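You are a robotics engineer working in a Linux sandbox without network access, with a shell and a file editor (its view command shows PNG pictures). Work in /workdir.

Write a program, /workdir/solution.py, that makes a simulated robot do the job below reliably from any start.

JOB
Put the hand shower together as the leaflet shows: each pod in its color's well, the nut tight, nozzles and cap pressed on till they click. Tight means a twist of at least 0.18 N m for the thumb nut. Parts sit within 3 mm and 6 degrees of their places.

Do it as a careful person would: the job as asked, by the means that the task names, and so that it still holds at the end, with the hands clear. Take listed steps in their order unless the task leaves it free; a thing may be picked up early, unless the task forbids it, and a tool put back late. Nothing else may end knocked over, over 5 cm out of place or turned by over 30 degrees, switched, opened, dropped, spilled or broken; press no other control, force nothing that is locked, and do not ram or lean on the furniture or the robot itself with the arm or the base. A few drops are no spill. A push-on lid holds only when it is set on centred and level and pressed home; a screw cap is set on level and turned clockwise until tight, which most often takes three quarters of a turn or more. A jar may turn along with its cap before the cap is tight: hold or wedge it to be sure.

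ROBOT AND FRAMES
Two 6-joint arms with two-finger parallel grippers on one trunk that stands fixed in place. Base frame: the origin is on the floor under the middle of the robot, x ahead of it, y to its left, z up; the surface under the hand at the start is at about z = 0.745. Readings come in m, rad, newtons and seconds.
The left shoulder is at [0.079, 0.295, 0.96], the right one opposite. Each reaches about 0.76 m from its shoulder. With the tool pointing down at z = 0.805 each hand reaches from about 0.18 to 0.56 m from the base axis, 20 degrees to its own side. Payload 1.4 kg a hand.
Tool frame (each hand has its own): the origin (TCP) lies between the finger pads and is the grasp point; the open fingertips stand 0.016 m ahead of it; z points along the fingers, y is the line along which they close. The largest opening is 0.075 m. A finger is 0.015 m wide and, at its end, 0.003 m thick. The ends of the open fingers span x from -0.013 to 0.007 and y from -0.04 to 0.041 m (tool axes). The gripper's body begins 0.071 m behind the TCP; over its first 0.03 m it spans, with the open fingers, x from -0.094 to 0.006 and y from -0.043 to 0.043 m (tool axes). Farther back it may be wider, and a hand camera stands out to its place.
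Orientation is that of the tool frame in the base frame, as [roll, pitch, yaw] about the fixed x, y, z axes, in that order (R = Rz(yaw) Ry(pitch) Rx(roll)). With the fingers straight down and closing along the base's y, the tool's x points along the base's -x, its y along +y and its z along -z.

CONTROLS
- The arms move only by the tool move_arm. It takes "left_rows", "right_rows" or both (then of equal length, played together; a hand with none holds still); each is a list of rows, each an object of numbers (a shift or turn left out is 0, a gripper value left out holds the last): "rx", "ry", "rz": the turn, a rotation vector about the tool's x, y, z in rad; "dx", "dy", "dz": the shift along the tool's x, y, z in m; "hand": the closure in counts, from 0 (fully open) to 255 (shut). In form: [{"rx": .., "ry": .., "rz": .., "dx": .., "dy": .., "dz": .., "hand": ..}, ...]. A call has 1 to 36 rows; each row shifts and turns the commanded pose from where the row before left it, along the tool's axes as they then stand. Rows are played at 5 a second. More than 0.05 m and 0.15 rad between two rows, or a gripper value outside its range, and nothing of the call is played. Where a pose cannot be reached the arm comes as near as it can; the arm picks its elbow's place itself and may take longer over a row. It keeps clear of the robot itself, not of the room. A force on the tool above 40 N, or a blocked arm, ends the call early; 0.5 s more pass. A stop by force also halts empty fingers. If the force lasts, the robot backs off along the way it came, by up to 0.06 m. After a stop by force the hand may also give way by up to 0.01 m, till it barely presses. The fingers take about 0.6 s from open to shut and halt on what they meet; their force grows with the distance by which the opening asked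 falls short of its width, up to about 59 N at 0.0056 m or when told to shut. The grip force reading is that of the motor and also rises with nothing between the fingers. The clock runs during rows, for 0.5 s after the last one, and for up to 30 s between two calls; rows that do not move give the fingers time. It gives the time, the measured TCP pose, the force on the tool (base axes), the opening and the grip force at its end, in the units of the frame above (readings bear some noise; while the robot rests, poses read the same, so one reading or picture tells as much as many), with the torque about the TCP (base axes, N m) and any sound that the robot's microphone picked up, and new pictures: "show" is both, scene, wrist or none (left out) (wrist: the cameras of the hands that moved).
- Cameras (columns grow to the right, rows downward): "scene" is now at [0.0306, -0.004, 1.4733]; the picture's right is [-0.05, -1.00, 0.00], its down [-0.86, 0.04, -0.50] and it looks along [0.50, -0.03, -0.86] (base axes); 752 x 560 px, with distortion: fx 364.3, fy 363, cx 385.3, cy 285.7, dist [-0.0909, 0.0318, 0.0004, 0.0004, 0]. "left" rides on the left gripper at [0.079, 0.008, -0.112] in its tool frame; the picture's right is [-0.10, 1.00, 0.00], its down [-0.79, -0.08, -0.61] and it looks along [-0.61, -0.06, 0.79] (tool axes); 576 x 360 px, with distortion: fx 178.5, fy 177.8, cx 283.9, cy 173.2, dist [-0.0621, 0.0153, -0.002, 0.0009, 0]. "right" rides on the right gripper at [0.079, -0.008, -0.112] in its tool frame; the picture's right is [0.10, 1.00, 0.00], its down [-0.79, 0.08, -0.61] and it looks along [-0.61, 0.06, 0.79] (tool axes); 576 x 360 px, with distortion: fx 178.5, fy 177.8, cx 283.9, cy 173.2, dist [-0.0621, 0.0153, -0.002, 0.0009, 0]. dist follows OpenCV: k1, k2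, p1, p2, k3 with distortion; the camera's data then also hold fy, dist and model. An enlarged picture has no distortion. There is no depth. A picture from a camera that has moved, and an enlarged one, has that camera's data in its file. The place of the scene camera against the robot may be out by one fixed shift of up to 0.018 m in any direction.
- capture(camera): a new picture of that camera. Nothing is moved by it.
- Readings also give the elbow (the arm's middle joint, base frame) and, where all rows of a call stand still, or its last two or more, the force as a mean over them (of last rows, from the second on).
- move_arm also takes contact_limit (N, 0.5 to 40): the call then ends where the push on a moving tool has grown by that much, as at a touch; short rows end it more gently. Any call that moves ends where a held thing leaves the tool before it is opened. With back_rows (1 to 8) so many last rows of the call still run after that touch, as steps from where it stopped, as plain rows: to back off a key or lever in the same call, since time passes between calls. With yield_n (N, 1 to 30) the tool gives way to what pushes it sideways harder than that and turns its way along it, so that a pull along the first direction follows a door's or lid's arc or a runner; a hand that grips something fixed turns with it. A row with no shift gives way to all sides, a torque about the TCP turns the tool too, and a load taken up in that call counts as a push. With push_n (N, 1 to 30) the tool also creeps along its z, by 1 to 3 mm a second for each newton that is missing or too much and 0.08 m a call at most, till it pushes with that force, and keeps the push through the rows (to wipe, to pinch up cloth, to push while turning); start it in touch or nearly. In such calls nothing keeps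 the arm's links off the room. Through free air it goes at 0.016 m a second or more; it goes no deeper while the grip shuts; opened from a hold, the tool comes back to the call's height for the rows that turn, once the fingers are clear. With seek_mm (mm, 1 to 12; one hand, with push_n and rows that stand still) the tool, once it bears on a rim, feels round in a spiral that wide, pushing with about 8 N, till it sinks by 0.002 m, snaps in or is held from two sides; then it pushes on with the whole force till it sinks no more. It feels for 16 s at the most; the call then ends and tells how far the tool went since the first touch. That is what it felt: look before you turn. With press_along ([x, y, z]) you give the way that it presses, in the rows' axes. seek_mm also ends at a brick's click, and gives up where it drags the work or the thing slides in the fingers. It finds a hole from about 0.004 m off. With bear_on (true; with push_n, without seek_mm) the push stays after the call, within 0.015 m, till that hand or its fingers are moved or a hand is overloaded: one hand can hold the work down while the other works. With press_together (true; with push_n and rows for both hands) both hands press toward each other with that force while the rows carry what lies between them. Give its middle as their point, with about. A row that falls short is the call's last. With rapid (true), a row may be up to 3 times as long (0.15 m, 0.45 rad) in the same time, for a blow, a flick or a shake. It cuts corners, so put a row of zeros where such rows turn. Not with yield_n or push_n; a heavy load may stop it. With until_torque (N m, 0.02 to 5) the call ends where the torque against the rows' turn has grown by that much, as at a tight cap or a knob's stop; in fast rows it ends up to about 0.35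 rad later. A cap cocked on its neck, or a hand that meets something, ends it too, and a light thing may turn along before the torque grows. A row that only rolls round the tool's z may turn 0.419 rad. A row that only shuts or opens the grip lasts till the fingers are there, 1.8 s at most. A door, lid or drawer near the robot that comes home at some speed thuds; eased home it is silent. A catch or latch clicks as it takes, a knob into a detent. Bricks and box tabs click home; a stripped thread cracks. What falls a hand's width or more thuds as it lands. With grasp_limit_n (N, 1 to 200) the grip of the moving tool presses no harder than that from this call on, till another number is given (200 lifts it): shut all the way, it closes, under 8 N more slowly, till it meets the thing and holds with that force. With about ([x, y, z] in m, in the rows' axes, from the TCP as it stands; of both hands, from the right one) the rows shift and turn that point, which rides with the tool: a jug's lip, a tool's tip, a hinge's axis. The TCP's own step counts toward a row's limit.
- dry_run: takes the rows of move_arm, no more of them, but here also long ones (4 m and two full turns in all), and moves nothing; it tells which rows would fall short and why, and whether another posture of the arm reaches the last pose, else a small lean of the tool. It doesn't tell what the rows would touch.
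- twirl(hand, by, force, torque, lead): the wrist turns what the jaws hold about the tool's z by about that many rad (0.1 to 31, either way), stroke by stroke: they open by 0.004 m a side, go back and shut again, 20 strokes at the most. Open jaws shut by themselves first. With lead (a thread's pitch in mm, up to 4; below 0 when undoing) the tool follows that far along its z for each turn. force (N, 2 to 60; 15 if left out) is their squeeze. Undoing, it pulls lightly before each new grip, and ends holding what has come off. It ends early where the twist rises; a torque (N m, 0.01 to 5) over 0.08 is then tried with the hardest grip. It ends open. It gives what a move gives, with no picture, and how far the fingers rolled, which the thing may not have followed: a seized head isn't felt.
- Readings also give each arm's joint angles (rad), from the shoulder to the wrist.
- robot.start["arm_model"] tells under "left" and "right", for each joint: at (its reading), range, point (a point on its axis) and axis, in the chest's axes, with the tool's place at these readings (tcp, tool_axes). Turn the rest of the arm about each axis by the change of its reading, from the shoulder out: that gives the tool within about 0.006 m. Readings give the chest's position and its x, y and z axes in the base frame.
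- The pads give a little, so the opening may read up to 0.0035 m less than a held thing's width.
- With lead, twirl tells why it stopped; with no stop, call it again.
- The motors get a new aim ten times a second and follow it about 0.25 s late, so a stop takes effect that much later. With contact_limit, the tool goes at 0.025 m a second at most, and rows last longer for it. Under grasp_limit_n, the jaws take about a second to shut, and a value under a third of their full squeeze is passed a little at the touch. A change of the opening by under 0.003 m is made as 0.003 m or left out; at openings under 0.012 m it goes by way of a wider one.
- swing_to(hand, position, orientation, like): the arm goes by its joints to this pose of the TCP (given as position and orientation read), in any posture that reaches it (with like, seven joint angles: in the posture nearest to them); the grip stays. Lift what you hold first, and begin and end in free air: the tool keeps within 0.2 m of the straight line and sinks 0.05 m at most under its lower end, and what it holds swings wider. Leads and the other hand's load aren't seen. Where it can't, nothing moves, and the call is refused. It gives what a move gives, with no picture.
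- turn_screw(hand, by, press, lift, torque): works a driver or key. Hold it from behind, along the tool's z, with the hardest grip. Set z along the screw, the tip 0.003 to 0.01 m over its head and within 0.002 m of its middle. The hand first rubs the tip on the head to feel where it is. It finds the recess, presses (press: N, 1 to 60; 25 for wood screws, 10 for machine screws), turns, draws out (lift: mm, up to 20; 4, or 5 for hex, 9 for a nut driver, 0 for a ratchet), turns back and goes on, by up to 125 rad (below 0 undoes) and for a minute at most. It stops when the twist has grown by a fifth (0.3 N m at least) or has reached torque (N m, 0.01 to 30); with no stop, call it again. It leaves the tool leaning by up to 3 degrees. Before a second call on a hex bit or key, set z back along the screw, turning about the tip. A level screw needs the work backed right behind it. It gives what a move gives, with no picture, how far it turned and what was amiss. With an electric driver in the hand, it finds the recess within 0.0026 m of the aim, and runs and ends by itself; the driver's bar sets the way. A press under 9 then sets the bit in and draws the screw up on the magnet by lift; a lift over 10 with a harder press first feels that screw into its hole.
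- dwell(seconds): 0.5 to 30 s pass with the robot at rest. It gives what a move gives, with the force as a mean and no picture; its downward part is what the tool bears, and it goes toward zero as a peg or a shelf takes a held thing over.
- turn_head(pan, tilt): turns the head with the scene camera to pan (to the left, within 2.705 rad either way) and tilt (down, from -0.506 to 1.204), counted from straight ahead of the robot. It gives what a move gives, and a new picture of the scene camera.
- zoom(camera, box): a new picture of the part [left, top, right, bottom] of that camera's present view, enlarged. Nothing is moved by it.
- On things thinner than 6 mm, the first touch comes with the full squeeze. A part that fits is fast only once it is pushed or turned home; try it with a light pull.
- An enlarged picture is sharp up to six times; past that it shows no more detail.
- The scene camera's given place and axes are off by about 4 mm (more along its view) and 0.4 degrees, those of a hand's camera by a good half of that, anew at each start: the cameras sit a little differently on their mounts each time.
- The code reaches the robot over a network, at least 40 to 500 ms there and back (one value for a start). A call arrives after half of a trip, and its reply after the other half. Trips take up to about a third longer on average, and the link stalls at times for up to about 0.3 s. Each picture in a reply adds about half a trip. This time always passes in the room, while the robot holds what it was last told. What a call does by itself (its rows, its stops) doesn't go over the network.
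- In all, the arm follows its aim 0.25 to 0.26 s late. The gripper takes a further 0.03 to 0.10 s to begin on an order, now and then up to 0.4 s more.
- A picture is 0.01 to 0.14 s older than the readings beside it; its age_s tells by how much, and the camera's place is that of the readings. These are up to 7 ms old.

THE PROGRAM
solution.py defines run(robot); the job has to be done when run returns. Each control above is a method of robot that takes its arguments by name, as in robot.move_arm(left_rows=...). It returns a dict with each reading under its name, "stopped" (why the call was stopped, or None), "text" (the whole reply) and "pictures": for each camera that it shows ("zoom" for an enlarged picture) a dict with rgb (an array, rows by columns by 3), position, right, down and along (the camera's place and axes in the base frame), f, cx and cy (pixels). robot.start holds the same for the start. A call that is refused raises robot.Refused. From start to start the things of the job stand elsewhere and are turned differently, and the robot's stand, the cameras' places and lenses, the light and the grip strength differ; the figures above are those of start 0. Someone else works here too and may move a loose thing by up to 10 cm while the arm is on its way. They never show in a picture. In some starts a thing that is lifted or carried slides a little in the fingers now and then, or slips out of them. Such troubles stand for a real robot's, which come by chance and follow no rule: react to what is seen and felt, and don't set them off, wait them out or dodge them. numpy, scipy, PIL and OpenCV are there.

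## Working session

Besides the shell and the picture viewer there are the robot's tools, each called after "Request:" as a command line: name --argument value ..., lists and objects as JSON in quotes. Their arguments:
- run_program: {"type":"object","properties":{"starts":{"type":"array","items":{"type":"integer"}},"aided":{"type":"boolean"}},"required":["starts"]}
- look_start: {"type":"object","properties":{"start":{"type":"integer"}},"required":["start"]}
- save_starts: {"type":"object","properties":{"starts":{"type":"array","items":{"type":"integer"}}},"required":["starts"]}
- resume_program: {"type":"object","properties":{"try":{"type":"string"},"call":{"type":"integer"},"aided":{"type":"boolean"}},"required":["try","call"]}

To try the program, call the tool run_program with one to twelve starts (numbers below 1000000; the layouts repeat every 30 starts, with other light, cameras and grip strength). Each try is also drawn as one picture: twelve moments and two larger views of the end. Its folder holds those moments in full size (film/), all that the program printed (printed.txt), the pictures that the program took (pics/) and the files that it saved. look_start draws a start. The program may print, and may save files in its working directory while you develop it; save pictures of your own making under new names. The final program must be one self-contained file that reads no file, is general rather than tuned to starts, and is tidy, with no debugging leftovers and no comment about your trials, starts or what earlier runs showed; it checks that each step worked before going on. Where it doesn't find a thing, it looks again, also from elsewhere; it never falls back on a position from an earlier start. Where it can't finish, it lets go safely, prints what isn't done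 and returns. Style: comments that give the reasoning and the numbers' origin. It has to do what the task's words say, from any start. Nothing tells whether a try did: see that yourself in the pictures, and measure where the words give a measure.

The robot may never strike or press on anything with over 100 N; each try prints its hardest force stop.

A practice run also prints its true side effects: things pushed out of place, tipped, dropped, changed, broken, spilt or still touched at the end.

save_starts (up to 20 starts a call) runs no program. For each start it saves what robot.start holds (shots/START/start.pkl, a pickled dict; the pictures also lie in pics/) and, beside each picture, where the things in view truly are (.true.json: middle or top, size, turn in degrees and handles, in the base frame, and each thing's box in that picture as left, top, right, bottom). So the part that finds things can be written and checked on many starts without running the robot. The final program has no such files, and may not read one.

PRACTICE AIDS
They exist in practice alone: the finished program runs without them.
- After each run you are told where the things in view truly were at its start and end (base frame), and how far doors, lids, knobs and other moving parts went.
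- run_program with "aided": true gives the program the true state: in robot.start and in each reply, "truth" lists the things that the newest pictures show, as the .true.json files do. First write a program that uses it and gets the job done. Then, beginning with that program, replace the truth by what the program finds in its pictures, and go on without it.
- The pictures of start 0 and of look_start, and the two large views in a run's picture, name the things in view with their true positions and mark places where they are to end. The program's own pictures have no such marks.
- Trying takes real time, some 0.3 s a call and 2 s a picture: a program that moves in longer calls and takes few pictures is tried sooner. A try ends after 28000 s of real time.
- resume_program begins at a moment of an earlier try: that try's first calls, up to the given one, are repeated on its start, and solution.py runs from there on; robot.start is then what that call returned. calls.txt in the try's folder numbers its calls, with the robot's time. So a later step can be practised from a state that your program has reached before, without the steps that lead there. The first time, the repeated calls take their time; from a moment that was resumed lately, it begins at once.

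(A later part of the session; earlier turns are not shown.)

```bash
cd /workdir && ls && wc -l parts/* && cat parts/10_base.py parts/20_shapes.py parts/30_vision.py
```

```text
build.py
dev
geo.py
kin.py
mont.py
old
parts
pics
py
runs
shots
solution.py
src
start0
v
    94 parts/10_base.py
   291 parts/20_shapes.py
   195 parts/30_vision.py
   160 parts/35_overview.py
   188 parts/40_arm.py
   276 parts/50_hand.py
    37 parts/60_table.py
   183 parts/70_plan.py
   248 parts/80_job.py
   356 parts/90_steps.py
  2028 total
"""Assemble the hand shower with two soft, sticky arms."""
import contextlib
import itertools
from dataclasses import dataclass

import cv2
import numpy as np
from scipy.spatial import ConvexHull
from scipy.spatial.transform import Rotation

MM = 1e-3
DEG = np.pi / 180
UP = np.array([0.0, 0.0, 1.0])
TABLE = 0.745                         # height of the table top, from the task
DOWN = np.diag([-1.0, 1.0, -1.0])     # tool axes with the fingers straight down
ROUND = np.arange(24) * 15 * DEG      # the yaws tried where a yaw is free or unknown


class Trouble(Exception):
    """A step did not work; it may be tried again after a fresh look."""


class Stopped(Trouble):
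    """The robot ended a move early."""


class Tipped(Exception):
    """A part lies another way up than was thought, so the step has to be planned anew."""


class Hopeless(Exception):
    """The job cannot be finished."""


# ---------------------------------------------------------------- rigid motions

def turn(vector):
    return Rotation.from_rotvec(vector).as_matrix()


def turn_vector(matrix):
    return Rotation.from_matrix(matrix).as_rotvec()


def frame(place=(0, 0, 0), axes=np.eye(3)):
    pose = np.eye(4)
    pose[:3, :3], pose[:3, 3] = axes, place
    return pose


def inverse(pose):
    return frame(-pose[:3, :3].T @ pose[:3, 3], pose[:3, :3].T)


def apply(pose, points):
    return np.asarray(points) @ pose[:3, :3].T + pose[:3, 3]


def shifted(poses, shift):
    poses = np.array(poses)
    poses[..., :3, 3] += shift
    return poses


def nudged(pose, x):
    """A pose shifted by x[:3] and turned about its origin by x[3:], both in its parent's axes."""
    return frame(pose[:3, 3] + x[:3], turn(x[3:]) @ pose[:3, :3])


def standing(xy, yaw=0.0, height=0.0):
    """Pose of an upright thing whose foot is `height` above the table."""
    return frame((xy[0], xy[1], TABLE + height), turn(UP * yaw))


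def ray(angle):
    return np.array([np.cos(angle), np.sin(angle)])


def bearing(vector):
    return float(np.arctan2(vector[1], vector[0]))


def wrap(angle, period=2 * np.pi):
    return (angle + period / 2) % period - period / 2


def lean(pose):
    """Angle between a pose's z axis and the vertical."""
    return float(np.arccos(np.clip(pose[2, 2], -1, 1)))


def norm(vector):
    return float(np.linalg.norm(vector))


# ---------------------------------------------------------------- the parts' shapes

class Shape:
    """Edges that a camera can see on a thing, and the solids that hide edges.

    Given in mm, z up from the thing's foot. tubes: (x, y, inner r, outer r, z0, z1);
    circles: (x, y, r, z); lines: two ends; rods, whose outlines are edges: two ends (x, y, z, r).
    """

    def __init__(self, tubes=(), circles=(), rods=(), lines=()):
        self.tubes = np.array(tubes, float).reshape(-1, 6)
        self.circles = np.array(circles, float).reshape(-1, 4)
        self.rods = np.array(rods, float).reshape(-1, 2, 4)
        self.lines = np.array(lines, float).reshape(-1, 2, 3)

    def __add__(self, other):
        return Shape(*(np.concatenate([getattr(self, field), getattr(other, field)])
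                       for field in ('tubes', 'circles', 'rods', 'lines')))

    def moved(self, x, y, z, yaw=0.0):
        shape = Shape() + self
        for field in vars(shape).values():
            field[..., :2] = field[..., :2] @ turn(UP * yaw)[:2, :2].T + (x, y)
        shape.tubes[:, 4:] += z
        shape.circles[:, 3] += z
        shape.rods[..., 2] += z
        shape.lines[..., 2] += z
        return shape

    def rim(self):
        """Radius and height of the highest of the wide circles."""
        wide = self.circles[self.circles[:, 2] > 0.95 * self.circles[:, 2].max()]
        return wide[wide[:, 3].argmax(), 2:]

    def skin(self):
        """Points (m) round the tubes' rims."""
        return np.array([(*((x, y) + outer * ray(angle)), z) for x, y, _, outer, *ends in self.tubes
                         for angle in np.linspace(0, 2 * np.pi, 4 + int(outer / 3), endpoint=False)
                         for z in ends]) * MM

    def edges(self, eye):
        """Points (m) and directions along the edges that are in sight from `eye`."""
        points, directions = [], []
        for x, y, radius, z in self.circles:
            count = int(np.clip(6 * radius, 10, 170))
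            round_ = ray(np.arange(count) * 2 * np.pi / count).T
            points.append(np.c_[(x, y) + radius * round_, np.full(count, z)])
            directions.append(np.c_[-round_[:, 1], round_[:, 0], np.zeros(count)])
        lines = list(self.lines)
        for rod in self.rods:
            ends, radii = rod[:, :3], rod[:, 3:]
            axis = (ends[1] - ends[0]) / norm(ends[1] - ends[0])
            side = np.cross(axis, eye / MM - ends[0])
            if norm(side) > 1.2 * radii.max():
                forward = radii.mean() / norm(side)
                side /= norm(side)
                for aside in np.sqrt(1 - forward ** 2) * np.array([1, -1]):
                    lines.append(ends + radii * (forward * np.cross(side, axis) + aside * side))
        for start, end in lines:
            count = max(2, int(norm(end - start) / 1.6))
            points.append(start + (np.arange(count)[:, None] + 0.5) / count * (end - start))
            directions.append(np.tile((end - start) / norm(end - start), (count, 1)))
        points, directions = np.vstack(points) * MM, np.vstack(directions)
        seen = ~self.hides(eye, points)
        return points[seen], directions[seen]

    def hides(self, eye, points, grow=-0.2):
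        """Which points lie behind a solid; it is shrunk a little so as not to hide its own edges."""
        points, sight = points / MM, (eye - points) / MM
        rise = np.where(np.abs(sight[:, 2]) < 1e-6, 1e-6, sight[:, 2])
        flat = sight[:, :2]
        hidden = np.zeros(len(points), bool)
        for x, y, inner, outer, z0, z1 in self.tubes:
            ends = (np.array([[z0 - grow], [z1 + grow]]) - points[:, 2]) / rise
            enter, leave = np.maximum(ends.min(0), 0), np.minimum(ends.max(0), 1)
            offset = points[:, :2] - (x, y)
            nearest = -(offset * flat).sum(1) / ((flat * flat).sum(1) + 1e-9)
            along = np.array([np.clip(nearest, enter, np.maximum(enter, leave)), enter, leave])
            radius = np.linalg.norm(offset + along[..., None] * flat, axis=2)
            hidden |= (leave > enter) & (radius[0] < outer + grow) & (radius.max(0) > inner - grow)
        return hidden


def wall(radius, z0, z1):
    return [((0, 0, z0, radius), (0, 0, z1, radius))]


def square(half, z):
    corners = [(half, half, z), (-half, half, z), (-half, -half, z), (half, -half, z)]
    return [(corners[i - 1], corners[i]) for i in range(4)]


# Sizes in mm, measured by fitting these shapes to enlarged pictures of the parts.
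# The body's x axis runs along its handle.
FLOOR, WELL_TOP, RIM, POST_TOP, ROD_TOP = 6.0, 12.5, 22.0, 64.0, 76.0
WELLS = [28 * ray(angle * DEG) for angle in (90, 210, 330)]
HOLES = [35 * ray(angle * DEG) for angle in (0, 90, 180, 270)]

BODY = Shape(
    tubes=[(0, 0, 50.3, 54.75, 0, RIM), (0, 0, 0, 54.75, 0, FLOOR), (0, 0, 0, 4.2, 0, POST_TOP),
           (0, 0, 0, 3, 0, ROD_TOP - 1)] + [(x, y, 14.7, 17.1, FLOOR, WELL_TOP) for x, y in WELLS]
    + [(x, 0, 0, 9.5, 0, 22) for x in range(65, 200, 16)],
    circles=[(0, 0, 54.75, RIM), (0, 0, 51, RIM), (0, 0, 50, FLOOR), (0, 0, 54.75, 3.4),
             (0, 0, 2, ROD_TOP)]
    + [(x, y, r, z) for x, y in WELLS
       for r, z in ((17.1, WELL_TOP), (15.55, WELL_TOP), (17.1, FLOOR), (14.4, FLOOR))],
    rods=wall(3, POST_TOP, ROD_TOP - 2) + [((95, 0, 10.5, 11.5), (185, 0, 10.5, 11.5))],
    lines=square(4, POST_TOP)
    + [((x, y, FLOOR), (x, y, POST_TOP)) for x in (-4, 4) for y in (-4, 4)])
POD = Shape(tubes=[(0, 0, 0, 14, 0, 26)], circles=[(0, 0, 14, 26), (0, 0, 14, 1.2)],
            rods=wall(14, 1.2, 26))
RING = Shape(tubes=[(0, 0, 45.5, 55, 5, 19), (0, 0, 45.5, 49.5, 0, 19)],
             circles=[(0, 0, 55, 19), (0, 0, 45.5, 19), (0, 0, 55, 5), (0, 0, 45.5, 0)],
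             rods=wall(55, 5, 19))
SPREADER = Shape(tubes=[(0, 0, 6.2, 44.5, 0, 3), (0, 0, 6.2, 9.6, 0, 17)],
                 circles=[(0, 0, 44.5, 3), (0, 0, 9.6, 17), (0, 0, 6.2, 17), (0, 0, 9.6, 3)],
                 rods=wall(9.6, 3, 17))
ROTOR = Shape(tubes=[(0, 0, 10.4, 23.6, 0, 13)],
              circles=[(0, 0, 23.6, 13), (0, 0, 13.6, 13), (0, 0, 10.4, 13), (0, 0, 23.6, 0),
                       (0, 0, 10.4, 0)],
              rods=wall(23.6, 0, 13))
FACE = Shape(tubes=[(0, 0, 0, 55, 0, 17), (0, 0, 0, 54, 0, 18), (0, 0, 0, 13, 0, 29.5)],
             circles=[(0, 0, 54, 18), (0, 0, 55, 0), (0, 0, 13, 29.5), (0, 0, 13, 18)]
             + [(x, y, 9, 18) for x, y in HOLES],
             rods=wall(55, 0, 17), lines=square(4.25, 29.5))
NUT = Shape(tubes=[(0, 0, 0, 13, 0, 12), (0, 0, 0, 8, 0, 18)],
            circles=[(0, 0, 13, 12.4), (0, 0, 12.3, 0), (0, 0, 8.05, 18), (0, 0, 8, 12.2),
                     (0, 0, 3.27, 17.85), (0, 0, 3.3, 0)],
            rods=wall(13.3, 0.7, 12) + wall(8, 12, 18))
NOZZLE = Shape(tubes=[(0, 0, 0, 11, 5.7, 15.6), (0, 0, 0, 8, 0.9, 15.6), (0, 0, 0, 7, 0, 16.6),
                      (0, 0, 0, 10, 5.7, 16.6)],
               circles=[(0, 0, 11, 15.6), (0, 0, 11, 5.7), (0, 0, 10, 16.6), (0, 0, 8, 5.7),
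                        (0, 0, 7, 0)],
               rods=wall(11, 5.7, 15.6) + wall(8, 0.9, 5.7))
CAP = Shape(tubes=[(0, 0, 0, 12.5, 0, 11.5), (0, 0, 0, 7, 0, 14.5)],
            circles=[(0, 0, 12.5, 11.5), (0, 0, 12.5, 0), (0, 0, 9.6, 0)], rods=wall(12.5, 0, 11.5))


@dataclass(frozen=True)
class Kind:
    """What is known of a sort of part; lengths in mm."""
    name: str
    shape: Shape
    colour: tuple        # of its top, as red, green and blue over those of the table beside it
    radius: float        # of its footprint
    height: float
    width: float         # between the pads
    tip: float           # height of the fingertips above its foot when it is gripped
    seat: float = 0.0    # height of its foot above the table once it is fitted
    entries: tuple = ()  # heights above the seat at which it passes into something narrow
    offset: float = 0.0  # from its axis to where it is gripped
    symmetry: int = 0    # in how many yaws it looks the same; 0 if it is round
    clicks: bool = False
    rests: tuple = ()    # angles (degrees) from upright at which it can come to rest after a fall
    pattern: str = ''    # the end that is not plain, where its outline does not tell the ends apart

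    @property
    def waist(self):
        """The point on its axis by which it is gripped when it has fallen over."""
        return UP * max(self.shape.tubes[0, 4:].mean(), 8) * MM

    def resting(self, tilt):
        """Its pose when it has tipped toward x by `tilt`, with its waist over the origin."""
        axes = turn((0, tilt, 0))
        lowest = (self.shape.tubes[:, 4:] * np.cos(tilt) - self.shape.tubes[:, 3:4] * np.sin(tilt)).min()
        return frame((-axes[0] @ self.waist, 0, -lowest * MM), axes)


WHITE, BLACK, CHROME = (1.45,) * 3, (0.42,) * 3, ()     # chrome mirrors whatever is about
ORANGE, BLUE, YELLOW = (1.4, 0.87, 0.5), (0.38, 0.58, 1.05), (1.45, 1.3, 0.57)
RED, TEAL = (0.9, 0.33, 0.3), (0.41, 1.02, 1.0)

SHOWER = Kind('body', BODY, CHROME, 55, ROD_TOP, 8, 30, symmetry=1)
PODS = [Kind(name, POD, colour, 14, 26, 28, 13, FLOOR, (WELL_TOP - FLOOR,), rests=(90, 180),
             pattern='top')
        for name, colour in (('white pod', WHITE), ('black pod', BLACK), ('orange pod', ORANGE))]
SPACER = Kind('spacer ring', RING, BLUE, 55, 19, 9.5, 8, RIM - 5, (5,), offset=50.25)
PLATE = Kind('spreader plate', SPREADER, YELLOW, 44.5, 17, 19.2, 7, 32, (POST_TOP - 32,))
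WHEEL = Kind('rotor', ROTOR, RED, 23.6, 13, 47.2, 4.5, 35, (14,))
FRONT = Kind('face plate', FACE, CHROME, 55, 29.5, 26, 21.5, 36, (26, 14), symmetry=4)
THUMB = Kind('thumb nut', NUT, BLACK, 13.6, 18, 26.6, 3.5, 65.7, (10.3,), rests=(90, 131, 180))
SPRAY = Kind('nozzle', NOZZLE, TEAL, 11, 17, 22, 9, 48, (6,), clicks=True, rests=(61, 92, 180))
COVER = Kind('cap', CAP, WHITE, 12.5, 15, 25, 4, 77.5, (6,), clicks=True, rests=(90, 180),
             pattern='foot')
ORDER = [*PODS, SPACER, PLATE, WHEEL, FRONT, THUMB, *[SPRAY] * 4, COVER]     # as on the leaflet


class Part:
    """A loose part, or the body with all that is fitted to it: where and how it rests."""

    def __init__(self, kind, xy, yaw=0.0, tilt=0, shape=None):
        self.kind, self.xy, self.yaw = kind, np.array(xy, float), yaw
        self.tilt = tilt         # degrees from upright, toward its yaw
        self.shape = shape or kind.shape
        self.doubt = 5 * MM      # of its place

    def corrected(self, x):
        """Its pose if it is off by x[:2] and turned by x[2]."""
        return standing(self.xy + x[:2], self.yaw + x[2]) @ self.kind.resting(self.tilt * DEG)

    @property
    def pose(self):
        return self.corrected(np.zeros(3))

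    def stances(self):
        """The part in all the ways in which it may have come to rest here."""
        return [Part(self.kind, self.xy, yaw, tilt) for tilt in (0, *self.kind.rests)
                for yaw in (ROUND if tilt % 180 else (0,))]

    def tubes(self):
        """Its solids as upright tubes: x, y, inner and outer radius, top (m, base frame)."""
        tubes = self.shape.tubes * MM
        tops = apply(standing(self.xy, self.yaw), tubes[:, [0, 1, 5]])
        return np.c_[tops[:, :2], tubes[:, 2:4], tops[:, 2]]


@dataclass(eq=False)
class Seat:
    """A part's place in the body: x, y and the height of its foot (mm), and its yaw there."""
    kind: Kind
    xy: np.ndarray
    height: float
    twist: float = 0.0

    def pose(self, body, height=None):
        """The part's pose there, or at another height (m) above the table."""
        height = self.height * MM if height is None else height
        return body.pose @ frame((*self.xy * MM, height), turn(UP * self.twist))


def assembled(seats):
    return sum((seat.kind.shape.moved(*seat.xy, seat.height, seat.twist) for seat in seats), BODY)


class Fingers:
    """The two fingers at a given opening, in the tool frame (mm).

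    Each is a triangular plate, 3 mm thick at its tip. The outline was triangulated from the
    hand camera at several openings. Rows: z, x of the edge toward the camera, x of the far
    edge, thickness.
    """
    SECTIONS = np.array([(15.5, 6.5, 5, 2.5), (12, 6.8, -2.5, 3), (-14, 8.3, -28, 7),
                         (-45, 10, -58, 17), (-66, 11, -94, 25)])

    def __init__(self, opening):
        self.half = opening / MM / 2

    def corners(self, side, sections=SECTIONS):
        return np.array([(x, side * (self.half + y), z) for z, near, far, thick in sections
                         for x in (near, far) for y in (0, thick)]) * MM

    def pieces(self):
        """Corner points of convex pieces; the last is the gripper's body (from the task)."""
        body = np.array(list(itertools.product((-94, 10), (-62, 62), (-66, -100)))) * MM
        return [self.corners(side, self.SECTIONS[rows]) for side in (1, -1)
                for rows in (slice(0, 3), slice(2, 5))] + [body]

    def hides(self, eye, points):
        hidden = np.zeros(len(points), bool)
        for piece in self.pieces():
            planes = ConvexHull(piece).equations
            outside = points @ planes[:, :3].T + planes[:, 3]
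            rate = (eye - points) @ planes[:, :3].T
            crossing = -outside / np.where(np.abs(rate) < 1e-9, 1e-9, rate)
            enter = np.where(rate < 0, crossing, 0).max(1).clip(0)
            hidden |= enter < np.where(rate >= 0, crossing, 1).min(1).clip(max=1)
        return hidden

    def outline(self):
        """The edges by which the open fingers stand out against the table."""
        lines = []
        for side in (1, -1):
            outer = [(near, side * (self.half + thick), z) for z, near, _, thick in self.SECTIONS]
            inner = [(far, side * self.half, z) for z, _, far, _ in self.SECTIONS]
            end = (outer[0][0], side * (self.half + 0.4), outer[0][2])
            lines += [(outer[0], outer[2]), (outer[2], outer[3]), (outer[0], end), (end, inner[1]),
                      (inner[1], inner[2])]
        return Shape(lines=lines)

    def skin(self, camera):
        """Points over the hand's underside, the camera's housing included, for clearances."""
        z = np.r_[15.5, 12:-19:-3, -26:-67:-8]
        near, far, thick = (np.interp(-z, -self.SECTIONS[:, 0], self.SECTIONS[:, i])
                            for i in (1, 2, 3))
        points = [np.c_[near + share * (far - near), side * (self.half + out * thick), z]
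                  for side in (1, -1) for share in (0, 0.33, 0.67, 1) for out in (0, 1)]
        points.append([(x, y, -68) for x in np.linspace(-94, 6, 6) for y in np.linspace(-43, 43, 5)])
        housing = np.array(list(itertools.product((-13, 0, 13), (-13, 0, 13), (-26, 0)))) * MM
        return np.vstack([np.vstack(points) * MM, apply(camera, housing)])


# ---------------------------------------------------------------- fitting shapes to pictures

@dataclass
class Match:
    """Result of a fit: the unknowns, their covariance, and the share of edges that were found."""
    x: np.ndarray
    cov: np.ndarray
    quality: float
    pose: np.ndarray     # of the shape, in the camera's frame


class Lens:
    """A camera's place (as given) and its projection."""

    def __init__(self, data):
        axes = np.c_[data['right'], data['down'], data['along']]
        self.pose = frame(data['position'], Rotation.from_matrix(axes).as_matrix())
        self.focal = np.array([data['f'], data.get('fy', data['f'])])
        self.centre = np.array([data['cx'], data['cy']])
        self.bend = np.array(data.get('dist', np.zeros(5)))[:2]
        self.size = np.array(data['rgb'].shape[1::-1])

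    def project(self, points):
        """Pixels of points given in the camera's frame."""
        flat = points[..., :2] / np.maximum(points[..., 2:], 0.01)
        spread = np.minimum((flat * flat).sum(-1, keepdims=True), 4)
        return self.centre + flat * self.focal * (1 + spread * (self.bend[0] + self.bend[1] * spread))

    def inside(self, pixels, border=3):
        return ((pixels > border) & (pixels < self.size - 1 - border)).all(-1)

    def box(self, points):
        """Zoom box round points (camera frame): the picture's shape, six times at the most."""
        pixels = self.project(points)
        low, high = pixels.min(0), pixels.max(0)
        size = self.size * np.clip(((high - low) / self.size).max(), 1 / 6, 0.98)
        corner = np.clip((low + high - size) / 2, 0, self.size - size)
        return [float(value) for value in (*corner, *(corner + size))]


class Picture(Lens):
    """A picture with its edge maps."""

    def __init__(self, data):
        super().__init__(data)
        self.rgb = np.asarray(data['rgb'], np.float32)
        smooth = cv2.GaussianBlur(self.rgb, (0, 0), 1.0)
        self.slopes = [cv2.Sobel(smooth, cv2.CV_32F, 1 - axis, axis, scale=1 / 8) for axis in (0, 1)]
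        xx, yy, xy = ((self.slopes[a] * self.slopes[b]).sum(2) for a, b in ((0, 0), (1, 1), (0, 1)))
        # Most pixels show flat surfaces, so the typical slope measures the grain.
        self.faint = max(1.5, 2.2 * float(np.sqrt(np.percentile(xx + yy, 40))))
        # Edge direction as a doubled angle; its length saturates at 1 for clear edges.
        self.grain = np.dstack([xx - yy, 2 * xy]) / (xx + yy + (1.5 * self.faint) ** 2)[..., None]

    @staticmethod
    def sample(image, pixels):
        pixels = pixels.astype(np.float32).reshape(len(pixels), -1, 2)
        return cv2.remap(image, pixels[..., 0], pixels[..., 1], cv2.INTER_LINEAR,
                         borderMode=cv2.BORDER_REPLICATE)

    def circles(self, pose, radii, height):
        """Pixels on level circles (mm) round a pose given in the camera's frame."""
        points = [(*radius * ray(angle), height) for radius in radii for angle in ROUND]
        return self.project(apply(pose, np.array(points) * MM))

    def tint(self, pixels):
        """The typical colour at some pixels."""
        return np.median(self.sample(self.rgb, pixels)[:, 0], axis=0) + 5

    def busyness(self, pose, height):
        """The share of the spokes on a small part's end (mm) that cross a sharp edge."""
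        spokes = np.array([[(*radius * ray(angle), height) for radius in np.arange(6.5, 10, 0.2)]
                           for angle in np.arange(72) * 5 * DEG]) * MM
        pixels = self.project(apply(pose, spokes))
        slopes = np.dstack([self.sample(slope, pixels) for slope in self.slopes])
        shading = np.dstack([self.sample(cv2.GaussianBlur(slope, (0, 0), 4), pixels) for slope in self.slopes])
        sharp = np.linalg.norm(slopes, axis=2) - np.linalg.norm(shading, axis=2)
        return np.mean(sharp.max(1) > 1.2 * self.faint)

    def trace(self, pose, points, directions):
        """Pixels of edge points and the edges' normals in the picture."""
        pixels = self.project(apply(pose, points))
        tangent = self.project(apply(pose, points + 0.1 * MM * directions)) - pixels
        tangent /= np.linalg.norm(tangent, axis=1, keepdims=True) + 1e-12
        return pixels, np.c_[tangent[:, 1], -tangent[:, 0]]

    def shifts(self, pixels, normals, reach, blind, count):
        """The shifts of up to `reach` pixels under which most edges line up, with their scores."""
        doubled = np.c_[normals[:, 0] ** 2 - normals[:, 1] ** 2, 2 * normals[:, 0] * normals[:, 1]]
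        cells = np.round(pixels).astype(int)
        low, high = cells.min(0), cells.max(0) + 1
        template = np.zeros((high[1] - low[1], high[0] - low[0], 2), np.float32)
        np.add.at(template, (cells[:, 1] - low[1], cells[:, 0] - low[0]), doubled / len(cells))
        first, last = np.maximum(low - reach, 0), np.minimum(high + reach, self.size)
        part = np.s_[first[1]:last[1], first[0]:last[0]]
        border = np.c_[first - low + reach, high + reach - last]
        window = np.pad(self.grain[part] * (1 - blind[part][..., None]), (*border[::-1], (0, 0)))
        score = cv2.GaussianBlur(cv2.matchTemplate(window, template, cv2.TM_CCORR), (0, 0), 1.0)
        rows, columns = np.nonzero(score >= cv2.dilate(score, np.ones((7, 7))))
        best = np.argsort(-score[rows, columns])[:count]
        return [(score[rows[i], columns[i]], np.array([columns[i], rows[i]]) - reach) for i in best]

    def nearest_edges(self, pixels, normals, reach):
        """Offset along each normal to the likeliest edge within `reach`, and its clearness (0..1)."""
        steps = np.arange(-reach - 0.5, reach + 0.6, 0.5)
        line = pixels[:, None] + steps[:, None] * normals[:, None]
        across, down = (self.sample(slope, line) for slope in self.slopes)
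        nx, ny = normals[:, 0, None, None], normals[:, 1, None, None]
        slope = np.linalg.norm(across * nx + down * ny, axis=2)
        askew = np.linalg.norm(across * ny - down * nx, axis=2)
        clear = slope ** 2 / (slope ** 2 + 3 * askew ** 2 + self.faint ** 2)
        peak = (slope[:, 1:-1] >= slope[:, :-2]) & (slope[:, 1:-1] > slope[:, 2:])
        merit = peak * (clear * slope ** 0.25 * np.exp(-(steps / reach) ** 2))[:, 1:-1]
        row, best = np.arange(len(pixels)), merit.argmax(1) + 1
        before, top, after = slope[row, best - 1], slope[row, best], slope[row, best + 1]
        between = 0.25 * (before - after) / np.minimum(before - 2 * top + after, -1e-6)
        return steps[best] + between.clip(-0.5, 0.5), clear[row, best] * (merit.max(1) > 0)

    def fit(self, shape, pose_of, cov, hidden=None, blind=None, starts=3, hops=()):
        """Fit a shape to the picture.

        pose_of(x) is the shape's pose in the camera's frame for the unknowns x, which are
        expected near 0 with covariance `cov`. hidden(pose, points) tells which edge points other
        things cover; `blind` marks pixels whose edges belong to other things. The fit is begun
        from the best `starts` places of a coarse search, and again at `hops` from its result.
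        """
        prior = np.linalg.inv(cov)
        sigma = np.sqrt(np.diag(cov))
        blind = np.zeros(self.size[::-1], np.float32) if blind is None else blind

        def edges(x, border=3):
            pose = pose_of(x)
            points, directions = shape.edges(inverse(pose)[:3, 3])
            pixels, normals = self.trace(pose, points, directions)
            keep = self.inside(pixels, border)
            if hidden is not None:
                keep &= ~hidden(pose, points)
            return points[keep], pixels[keep], normals[keep]

        def motion(x, points):
            """How the pixels move with each unknown: points x 2 x unknowns."""
            here = self.project(apply(pose_of(x), points))
            return np.dstack([self.project(apply(pose_of(x + step), points)) - here
                              for step in np.diag(sigma * 0.01)]) / (sigma * 0.01)

        def refine(x):
            for reach in (5, 3.5, 2.5, 2):
                points, pixels, normals = edges(x)
                if len(points) < 12:
                    return Match(x, cov, 0.0, pose_of(x))
                offset, clear = self.nearest_edges(pixels, normals, reach)
                usable = self.sample(blind, pixels + offset[:, None] * normals)[:, 0] < 0.5
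                rates = np.einsum('pk,pku->pu', normals, motion(x, points))
                step = np.zeros(len(x))
                for _ in range(4):
                    miss = offset - rates @ step
                    # Neighbouring edge points err alike, so each counts as if good to 1.3 px only.
                    weight = usable * clear / (1 + (miss / (0.35 * reach)) ** 2) ** 2 / 1.3 ** 2
                    normal = prior + (rates.T * weight) @ rates
                    step = np.linalg.solve(normal, (rates.T * weight) @ offset - prior @ x)
                x = x + step
            found = (usable * clear * np.exp(-(miss / 1.2) ** 2)).sum()
            return Match(x, np.linalg.inv(normal), found / max(usable.sum(), 12), pose_of(x))

        def merit(match):
            return match.quality - 0.003 * match.x @ prior @ match.x

        zero = np.zeros(len(cov))
        points, pixels, normals = edges(zero)
        if len(points) < 12:
            return Match(zero, cov, 0.0, pose_of(zero))
        # Coarse search: over shifts in the picture, at several distances from the camera.
        middle = points.mean(0, keepdims=True)
        moves = motion(zero, middle)[0]
        depth = np.array([norm(apply(pose_of(step), middle)) - norm(apply(pose_of(zero), middle))
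                          for step in np.diag(sigma * 0.01)]) / (sigma * 0.01)
        view = np.vstack([moves, depth])
        spread = view @ cov @ view.T
        gain = cov @ view.T @ np.linalg.inv(spread)
        reach = int(np.clip(3.5 * np.sqrt(np.linalg.eigvalsh(spread[:2, :2]).max()), 4, 130))
        depth_step = 3.0 * norm(apply(pose_of(zero), middle)) / np.ptp(pixels, axis=0).max() * 1.5
        layers = int(min(12, round(2.5 * np.sqrt(spread[2, 2]) / depth_step)))
        guesses = []
        for distance in depth_step * np.arange(-layers, layers + 1):
            _, pixels, normals = edges(gain @ (0, 0, distance))
            if len(pixels) >= 12:
                for score, shift in self.shifts(pixels, normals, reach, blind, starts):
                    guess = gain @ (*shift, distance)
                    guesses.append((score - 0.004 * guess @ prior @ guess, guess))
        guesses.sort(key=lambda item: -item[0])
        best = max((refine(guess) for _, guess in guesses[:starts]), key=merit)
        return max([best] + [refine(best.x + hop) for hop in hops], key=merit)
```

```bash
cd /workdir && cat parts/35_overview.py parts/40_arm.py
```

```text
# ---------------------------------------------------------------- finding things on the table

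def disc(radius):
    return cv2.getStructuringElement(cv2.MORPH_ELLIPSE, (2 * radius + 1,) * 2)


class Overview(Picture):
    """Pictures taken from one place, redrawn as if the camera looked straight down.

    A pixel is a millimetre of the table, and level circles are round wherever they lie.
    """
    NEAR_RIGHT, FAR_LEFT = np.array([0.15, -0.7]), np.array([0.95, 0.7])     # beyond all reach
    PLACES = FAR_LEFT - np.dstack(np.mgrid[:800, :1400]) * MM                # that the pixels show

    def __init__(self, shots, correction=np.eye(4), bare=None):
        lenses = [Lens(shot) for shot in shots]
        self.eye = (correction @ lenses[0].pose)[:3, 3]
        ground = np.insert(self.PLACES, 2, TABLE, axis=2)
        rgb = cover = 0
        for shot, lens in zip(shots, lenses):
            pixels = lens.project(apply(inverse(correction @ lens.pose), ground)).astype(np.float32)
            weight = np.minimum(pixels, lens.size - 1 - pixels).min(2, keepdims=True).clip(0, 10)
            rgb += weight * cv2.remap(shot['rgb'], pixels, None, cv2.INTER_LINEAR)
            cover += weight
        cy, cx = (self.FAR_LEFT - self.eye[:2]) / MM
        super().__init__(dict(rgb=rgb / np.maximum(cover, 1e-6), position=self.eye, cx=cx, cy=cy,
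                              right=(0, -1, 0), down=(-1, 0, 0), along=(0, 0, -1),
                              f=(self.eye[2] - TABLE) / MM))
        self.bare = self.bare_table() if bare is None else bare

    def bare_table(self):
        """A mask of the smooth patches in front of the robot."""
        # Soft shadows and grain stay under 2 % from pixel to pixel.
        sharp, soft = (cv2.GaussianBlur(self.rgb, (0, 0), blur) + 20 for blur in (1.2, 3))
        rough = (np.abs(sharp / soft - 1).max(2) > 0.02).astype(np.uint8)
        count, patch = cv2.connectedComponents(1 - cv2.dilate(rough, disc(3)))
        ahead = (np.abs(self.PLACES - (0.48, 0)) < (0.1, 0.3)).all(2)
        table = np.bincount(patch[ahead], minlength=count) > 3000
        table[0] = False
        return table[patch].astype(np.uint8)

    def rounds(self, shape, count):
        """The places where a shape's widest circles are likeliest to lie."""
        score = 0
        for _, _, radius, height in shape.circles[shape.circles[:, 2] > 0.9 * shape.rim()[0]]:
            # What is above the table seems larger, and farther from the spot under the camera.
            scale = 1 / (1 - height * MM / (self.eye[2] - TABLE))
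            x, y = np.meshgrid(*[np.arange(-int(scale * radius) - 4, int(scale * radius) + 5)] * 2)
            band = np.exp(-((np.hypot(x, y) - scale * radius) / (1 + radius / 50)) ** 2)
            doubled = ray(2 * np.arctan2(y, x)) * band / band.sum()
            seen = sum(cv2.filter2D(self.grain[..., i], -1, doubled[i]) for i in (0, 1))
            score += cv2.warpAffine(seen, np.c_[np.eye(2) / scale, self.centre * (1 - 1 / scale)],
                                    tuple(self.size))
        rows, columns = np.nonzero((score >= cv2.dilate(score, np.ones((13, 13)))) & (score > 0.15))
        best = np.argsort(-score[rows, columns])[:count]
        return self.PLACES[rows[best], columns[best]]

    def best_yaw(self, part):
        """The yaw at which most of the picture's edges run along a part's."""
        edges = part.shape.edges(UP)

        def agreement(yaw):
            pixels, normals = self.trace(inverse(self.pose) @ standing(part.xy, yaw), *edges)
            return self.nearest_edges(pixels, normals, 2)[1].sum()

        return max(np.arange(0, 360 / part.kind.symmetry, 2.5) * DEG, key=agreement)

    def plausible(self, part):
        """Whether a part has bare table beside it, and its kind's colour against that."""
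        pose, (radius, height) = inverse(self.pose) @ standing(part.xy), part.kind.shape.rim()
        beside = self.circles(pose, radius + np.array([14, 20, 26]), height / 2)
        bare = self.sample(self.bare, beside)[:, 0] > 0
        if bare.mean() < 0.15:
            return False
        if part.kind.colour is CHROME:
            return True
        table = self.tint(beside[bare])
        seen = self.tint(self.circles(pose, (radius / 2, radius - 3, radius - 1.5), height)) / table
        due = np.array(part.kind.colour)
        vivid = norm(due / due.mean() - 1)
        # Glare pales a colour by up to a half. Brightness varies more; it only tells black from
        # white, and on a table that is bright itself, white is hardly brighter.
        return (norm(seen / seen.mean() - due / due.mean()) < 0.15 + 0.5 * vivid
                and (vivid > 0.1 or (seen.mean() < 0.8 if due.mean() < 1 else seen.mean() > 0.97)))

    def rate(self, part, doubt):
        """Fit a part: corrects its place, and gives the share of its edges that are found."""
        def pose_of(x):
            # The camera's height is not exact either: things seem nearer or farther than they are.
            farther = x[3] * (np.r_[part.xy, TABLE] - self.eye)
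            return inverse(self.pose) @ shifted(part.corrected(x), farther)

        match = self.fit(part.shape, pose_of, np.diag([doubt, doubt, 4 * DEG, 0.012]) ** 2, starts=1)
        part.xy, part.yaw = part.xy + match.x[:2], part.yaw + match.x[2]
        return match.quality * self.plausible(part)

    def candidates(self, kind, shape):
        """Places at which the picture has a kind's round outline and colour, as upright parts."""
        for xy in self.rounds(shape, 8 if kind.radius > 20 else 40):
            part = Part(kind, xy, shape=shape)
            if self.plausible(part):
                if kind.symmetry:
                    part.yaw = self.best_yaw(part)
                yield part

    def find(self, kinds, body_shape, vacant):
        """The body and parts of these kinds; of two that claim one place the better fit wins.

        A doubtful fit counts less at the `vacant` places, where a closer look has found nothing.
        """
        wanted, found = [SHOWER, *kinds], []

        def is_new(part):
            return part.kind in wanted and all(norm(part.xy - other.xy) / MM > other.kind.radius + 4
                                               for other in found)

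        def accept(claims, least):
            # Large parts go first, because small circles are found on them too.
            for quality, part in sorted(claims, key=lambda claim: (claim[1].kind.radius < 20, -claim[0])):
                if quality > least and is_new(part):
                    wanted.remove(part.kind)
                    found.append(part)

        candidates = [part for kind in dict.fromkeys(wanted)
                      for part in self.candidates(kind, body_shape if kind is SHOWER else kind.shape)]
        claims = [(self.rate(part, 1.5 * MM), part) for part in candidates]
        accept([claim for claim in claims if not claim[1].kind.rests], 0.36)
        accept(claims, 0.55)
        # What is still missing may have fallen over.
        accept([(self.rate(stance, 3 * MM) - 0.08 * sum(norm(part.xy - xy) < 0.02 for xy in vacant), stance)
                for part in candidates if is_new(part) for stance in part.stances()], 0.36)
        return found

    def ground(self, parts):
        """A map of the distance to the table's edge, and tubes for the unknown things on it."""
        bare = cv2.dilate(self.bare, disc(6))
        top = cv2.fillConvexPoly(np.zeros_like(bare), cv2.convexHull(cv2.findNonZero(bare)), 1)
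        unknown = top * (1 - bare)
        for part in parts:
            for x, y, _, radius, height in part.tubes():
                skin = [(*(x, y) + (radius + 12 * MM) * ray(angle), z)
                        for angle in np.arange(12) * np.pi / 6 for z in (TABLE, height)]
                outline = self.project(apply(inverse(self.pose), skin)).astype(np.int32)
                cv2.fillConvexPoly(unknown, cv2.convexHull(outline), 0)
        depth = cv2.distanceTransform(cv2.morphologyEx(unknown, cv2.MORPH_OPEN, disc(8)), cv2.DIST_L2, 5)
        # Their heights are not seen. They are taken to rise as steeply as the leaflet, to its height.
        cells = np.s_[::16, ::16]
        inside = depth[cells] > 3
        tops = TABLE + np.minimum(0.04 + 2.5 * depth[cells][inside] * MM, 0.27)
        others = np.c_[self.PLACES[cells][inside], np.tile((0, 10 * MM), (len(tops), 1)), tops]
        return cv2.distanceTransform(top, cv2.DIST_L2, 5) * MM, others

    def well_colours(self, body):
        """The kind of pod that belongs in each of the body's wells."""
        poses = [inverse(self.pose) @ body.pose @ frame((*well * MM, 0)) for well in WELLS]
        seen = np.log([self.tint(self.circles(pose, (15.8, 16.4), WELL_TOP)) for pose in poses])
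        return min(itertools.permutations(PODS),
                   key=lambda pods: np.var(seen - np.log([pod.colour for pod in pods]), axis=0).sum())




# ---------------------------------------------------------------- the arms

class Chain:
    """Kinematics of one arm, for many poses at once."""
    JOINTS = [0, 1, 3, 4, 5, 6]   # the third of the seven readings is no joint

    def __init__(self, start, side):
        model = start['arm_model'][side]
        chest = frame(start['chest position'], np.transpose(start['chest axes']))
        self.at, self.limits, point, axis = (np.array(model[key], float)[self.JOINTS]
                                             for key in ('at', 'range', 'point', 'axis'))
        # The elbow is straight at 0.24 rad; near there a millimetre swings the joints wildly.
        self.limits[2, 0] = 0.45
        self.point = apply(chest, point)
        self.axis = axis @ chest[:3, :3].T / np.linalg.norm(axis, axis=1, keepdims=True)
        axes = Rotation.from_matrix(np.transpose(model['tool_axes'])).as_matrix()
        self.tool = chest @ frame(model['tcp'], axes)
        self.hub = self.point[0, :2]

    def forward(self, q):
        """Tool poses (n x 4 x 4) and Jacobians (n x 6 x 6) for joint angles (n x 6)."""
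        q = np.atleast_2d(q)
        steps = np.tile(np.eye(4), (len(q), 6, 1, 1))
        turns = turn(((q - self.at)[..., None] * self.axis).reshape(-1, 3)).reshape(-1, 6, 3, 3)
        steps[..., :3, :3] = turns
        steps[..., :3, 3] = self.point - np.einsum('njab,jb->nja', turns, self.point)
        for joint in range(1, 6):
            steps[:, joint] = steps[:, joint - 1] @ steps[:, joint]
        axes = np.einsum('njab,jb->nja', steps[..., :3, :3], self.axis)
        points = np.einsum('njab,jb->nja', steps[..., :3, :3], self.point) + steps[..., :3, 3]
        poses = steps[:, 5] @ self.tool
        moves = np.cross(axes, poses[:, None, :3, 3] - points)
        return poses, np.concatenate([moves, axes], 2).transpose(0, 2, 1)

    def solve(self, poses):
        """Joint angles for poses, and the room (rad) to a limit; below 0, how far each falls short."""
        poses = np.reshape(poses, (-1, 4, 4))
        # Begin from the start's posture, elbow up and hand down, swung round toward the pose.
        q = np.tile(self.at, (len(poses), 1))
        out = poses[:, :2, 3] - self.hub
        swing = np.arctan2(out[:, 1], out[:, 0]) - bearing(self.point[3, :2] - self.hub)
        q[:, 0] += wrap(swing) * self.axis[0, 2]
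        q[:, 5] = 0
        for steps_left in range(25, -1, -1):
            now, jacobians = self.forward(q)
            miss = np.c_[poses[:, :3, 3] - now[:, :3, 3],
                         turn_vector(poses[:, :3, :3] @ now[:, :3, :3].transpose(0, 2, 1))]
            if np.abs(miss).max() < 1e-6 or not steps_left:
                break
            across = jacobians.transpose(0, 2, 1)
            step = np.linalg.solve(across @ jacobians + 1e-5 * np.eye(6), across @ miss[..., None])
            step = step[..., 0] / np.maximum(1, np.abs(step).max(1) / 0.5)
            q = np.clip(q + step, *self.limits.T)
        room = np.minimum(q - self.limits[:, 0], self.limits[:, 1] - q).min(1)
        short = np.abs(miss).max(1)
        return q, np.where(short < 1e-4, room, -short)


class Arm:
    """Moves one arm exactly, in spite of its soft joints and their friction.

    A joint rests until its aim is more than its `play` ahead of it, and then trails by that much.
    So every path is sent with each joint's play added in the direction in which it has to turn.
    """
    # Aim minus reading (rad) while a joint turns forward and backward; medians of many moves.
    PLAY = np.array([(5, 22, 8, 13, 11, 12), (-3, -28, -16, -10, -11, -11)]) * 1e-3
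    STIFFNESS = np.array([80, 80, 80, 10, 10, 10.0])     # N m / rad; measured by pressing
    SLUGGISH = np.array([0, 0, 0, 0.45, 0.45, 0.45])     # rows by which the soft joints trail the rest

    def __init__(self, robot, side):
        self.robot, self.side = robot, side
        self.chain = Chain(robot.start, side)
        self.clicked = False
        self.read(robot.start)
        self.aim = self.q.copy()

    def listen(self, reply):
        self.clicked |= any(word in str(reply.get('heard')) for word in ('snap', 'click'))
        return reply

    def read(self, reply):
        self.reply = self.listen(reply)
        self.width = reply[self.side + '_width']
        self.force = np.array(reply[self.side + '_force'])
        self.twist = reply[self.side + '_wrist_torque'][2]
        self.pose = frame(reply[self.side + '_position'],
                          Rotation.from_euler('xyz', reply[self.side + '_orientation']).as_matrix())
        # The pose reads finer than the joint angles do, so it corrects them.
        q = np.array(reply[self.side + '_joint angles'])[Chain.JOINTS]
        (model,), (self.jacobian,) = self.chain.forward(q)
        miss = np.r_[self.pose[:3, 3] - model[:3, 3],
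                     turn_vector(self.pose[:3, :3] @ model[:3, :3].T) / 2]
        self.q = q + np.linalg.lstsq(self.jacobian, miss, rcond=1e-3)[0]

    def rates(self, point):
        """How a point that rides with the tool (tool frame) moves with each joint."""
        lever = self.pose[:3, :3] @ point
        return self.jacobian[:3] + np.cross(self.jacobian[3:].T, lever).T

    def send(self, aims, rest=0, hand=None, **options):
        """Play joint aims as rows, one each, and then `rest` rows that stand still."""
        # The robot keeps its aims 0.02 rad or so inside the joints' ranges.
        aims = np.clip(aims, *self.chain.limits.T + ((0.03,), (-0.03,)))
        poses = self.chain.forward(np.vstack([self.aim, aims]))[0]
        rows = []
        for before, after in zip(poses, poses[1:]):
            step = inverse(before) @ after
            shift, spin = step[:3, 3], turn_vector(step[:3, :3])
            pieces = int(max(norm(shift) / 0.049, norm(spin) / 0.148)) + 1
            for piece in range(pieces):
                along = turn(-spin * piece / pieces) @ shift / pieces
                rows.append(dict(zip(('dx', 'dy', 'dz', 'rx', 'ry', 'rz'),
                                     map(float, (*along, *spin / pieces)))))
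        rows += [{} for _ in range(rest)]
        if hand is not None:
            rows[0]['hand'] = hand
        self.aim = aims[-1]
        for first in range(0, len(rows), 36):
            self.read(self.robot.move_arm(**{self.side + '_rows': rows[first:first + 36]}, **options))
            stopped = self.reply['stopped']
            if 'out of reach' in self.reply['text']:
                stopped = stopped or f'the {self.side} arm fell short'
            if stopped:
                self.anchor()
                raise Stopped(stopped)

    def anchor(self):
        """A stop of either arm changes the robot's aims; a swing on the spot makes one known again."""
        self.aim = self.q
        with contextlib.suppress(self.robot.Refused):
            self.read(self.robot.swing_to(
                hand=self.side, position=self.pose[:3, 3].tolist(), like=self.reply[self.side + '_joint angles'],
                orientation=Rotation.from_matrix(self.pose[:3, :3]).as_euler('xyz').tolist()))

    def leads(self, path):
        """The aims that make the joints follow a path."""
        aims, at, lead = [], self.q, np.clip(self.aim - self.q, *self.PLAY[::-1])
        for q in path:
            turning = np.abs(q - at) > 1e-3
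            lead = np.where(turning, np.where(q > at, *self.PLAY), lead)
            at = np.where(turning, q, at)
            aims.append(at + lead)
        speed = np.gradient([self.q, *path, path[-1]], axis=0)[1:-1]
        speed[-1] = 0
        return aims + speed * self.SLUGGISH

    def follow(self, path, settle=True, push=0.0, **options):
        """Follow a path of joint angles, pushing down with `push` (N) if something bears the hand.

        Settling aims at the middle of each joint's play in the end, so that none creeps on.
        """
        aims = self.leads(path) - push * self.chain.forward(path)[1][:, 2] / self.STIFFNESS
        tail = [aims[-1], aims[-1], path[-1] + self.PLAY.mean(0)] if settle else []
        self.send([*aims, *tail], **options)

    def between(self, start, end, pace=1.0):
        """A path straight through the joints' space that starts and ends softly.

        At pace 1 its fastest row is as long as a row may be.
        """
        first, last = self.chain.forward([start, end])[0]
        length = max(norm(last[:3, 3] - first[:3, 3]) / 0.045,
                     norm(turn_vector(last[:3, :3] @ first[:3, :3].T)) / 0.14)
        count = int(np.pi / 2 * length / pace) + 1
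        share = (1 - np.cos(np.arange(1, count + 1) * np.pi / count)) / 2
        return start + share[:, None] * (end - start)

    def reach(self, poses):
        q, room = self.chain.solve(poses)
        if room.min() < -4 * MM:
            raise Trouble(f'the {self.side} arm cannot reach that far')
        return q

    def straight(self, goals, step):
        """A path along straight lines from pose to pose, in rows of about `step`."""
        poses = []
        for start, end in zip([self.pose, *goals], goals):
            shift = end[:3, 3] - start[:3, 3]
            spin = turn_vector(end[:3, :3] @ start[:3, :3].T)
            count = int(max(norm(shift) / step, norm(spin) / 0.1)) + 1
            poses += [nudged(start, np.r_[shift, spin] * row / count) for row in range(1, count + 1)]
        return self.reach(poses)

    def relax(self):
        """Aim at where the joints are, so that the hand pushes on nothing."""
        self.send([self.q + self.PLAY.mean(0)])
```

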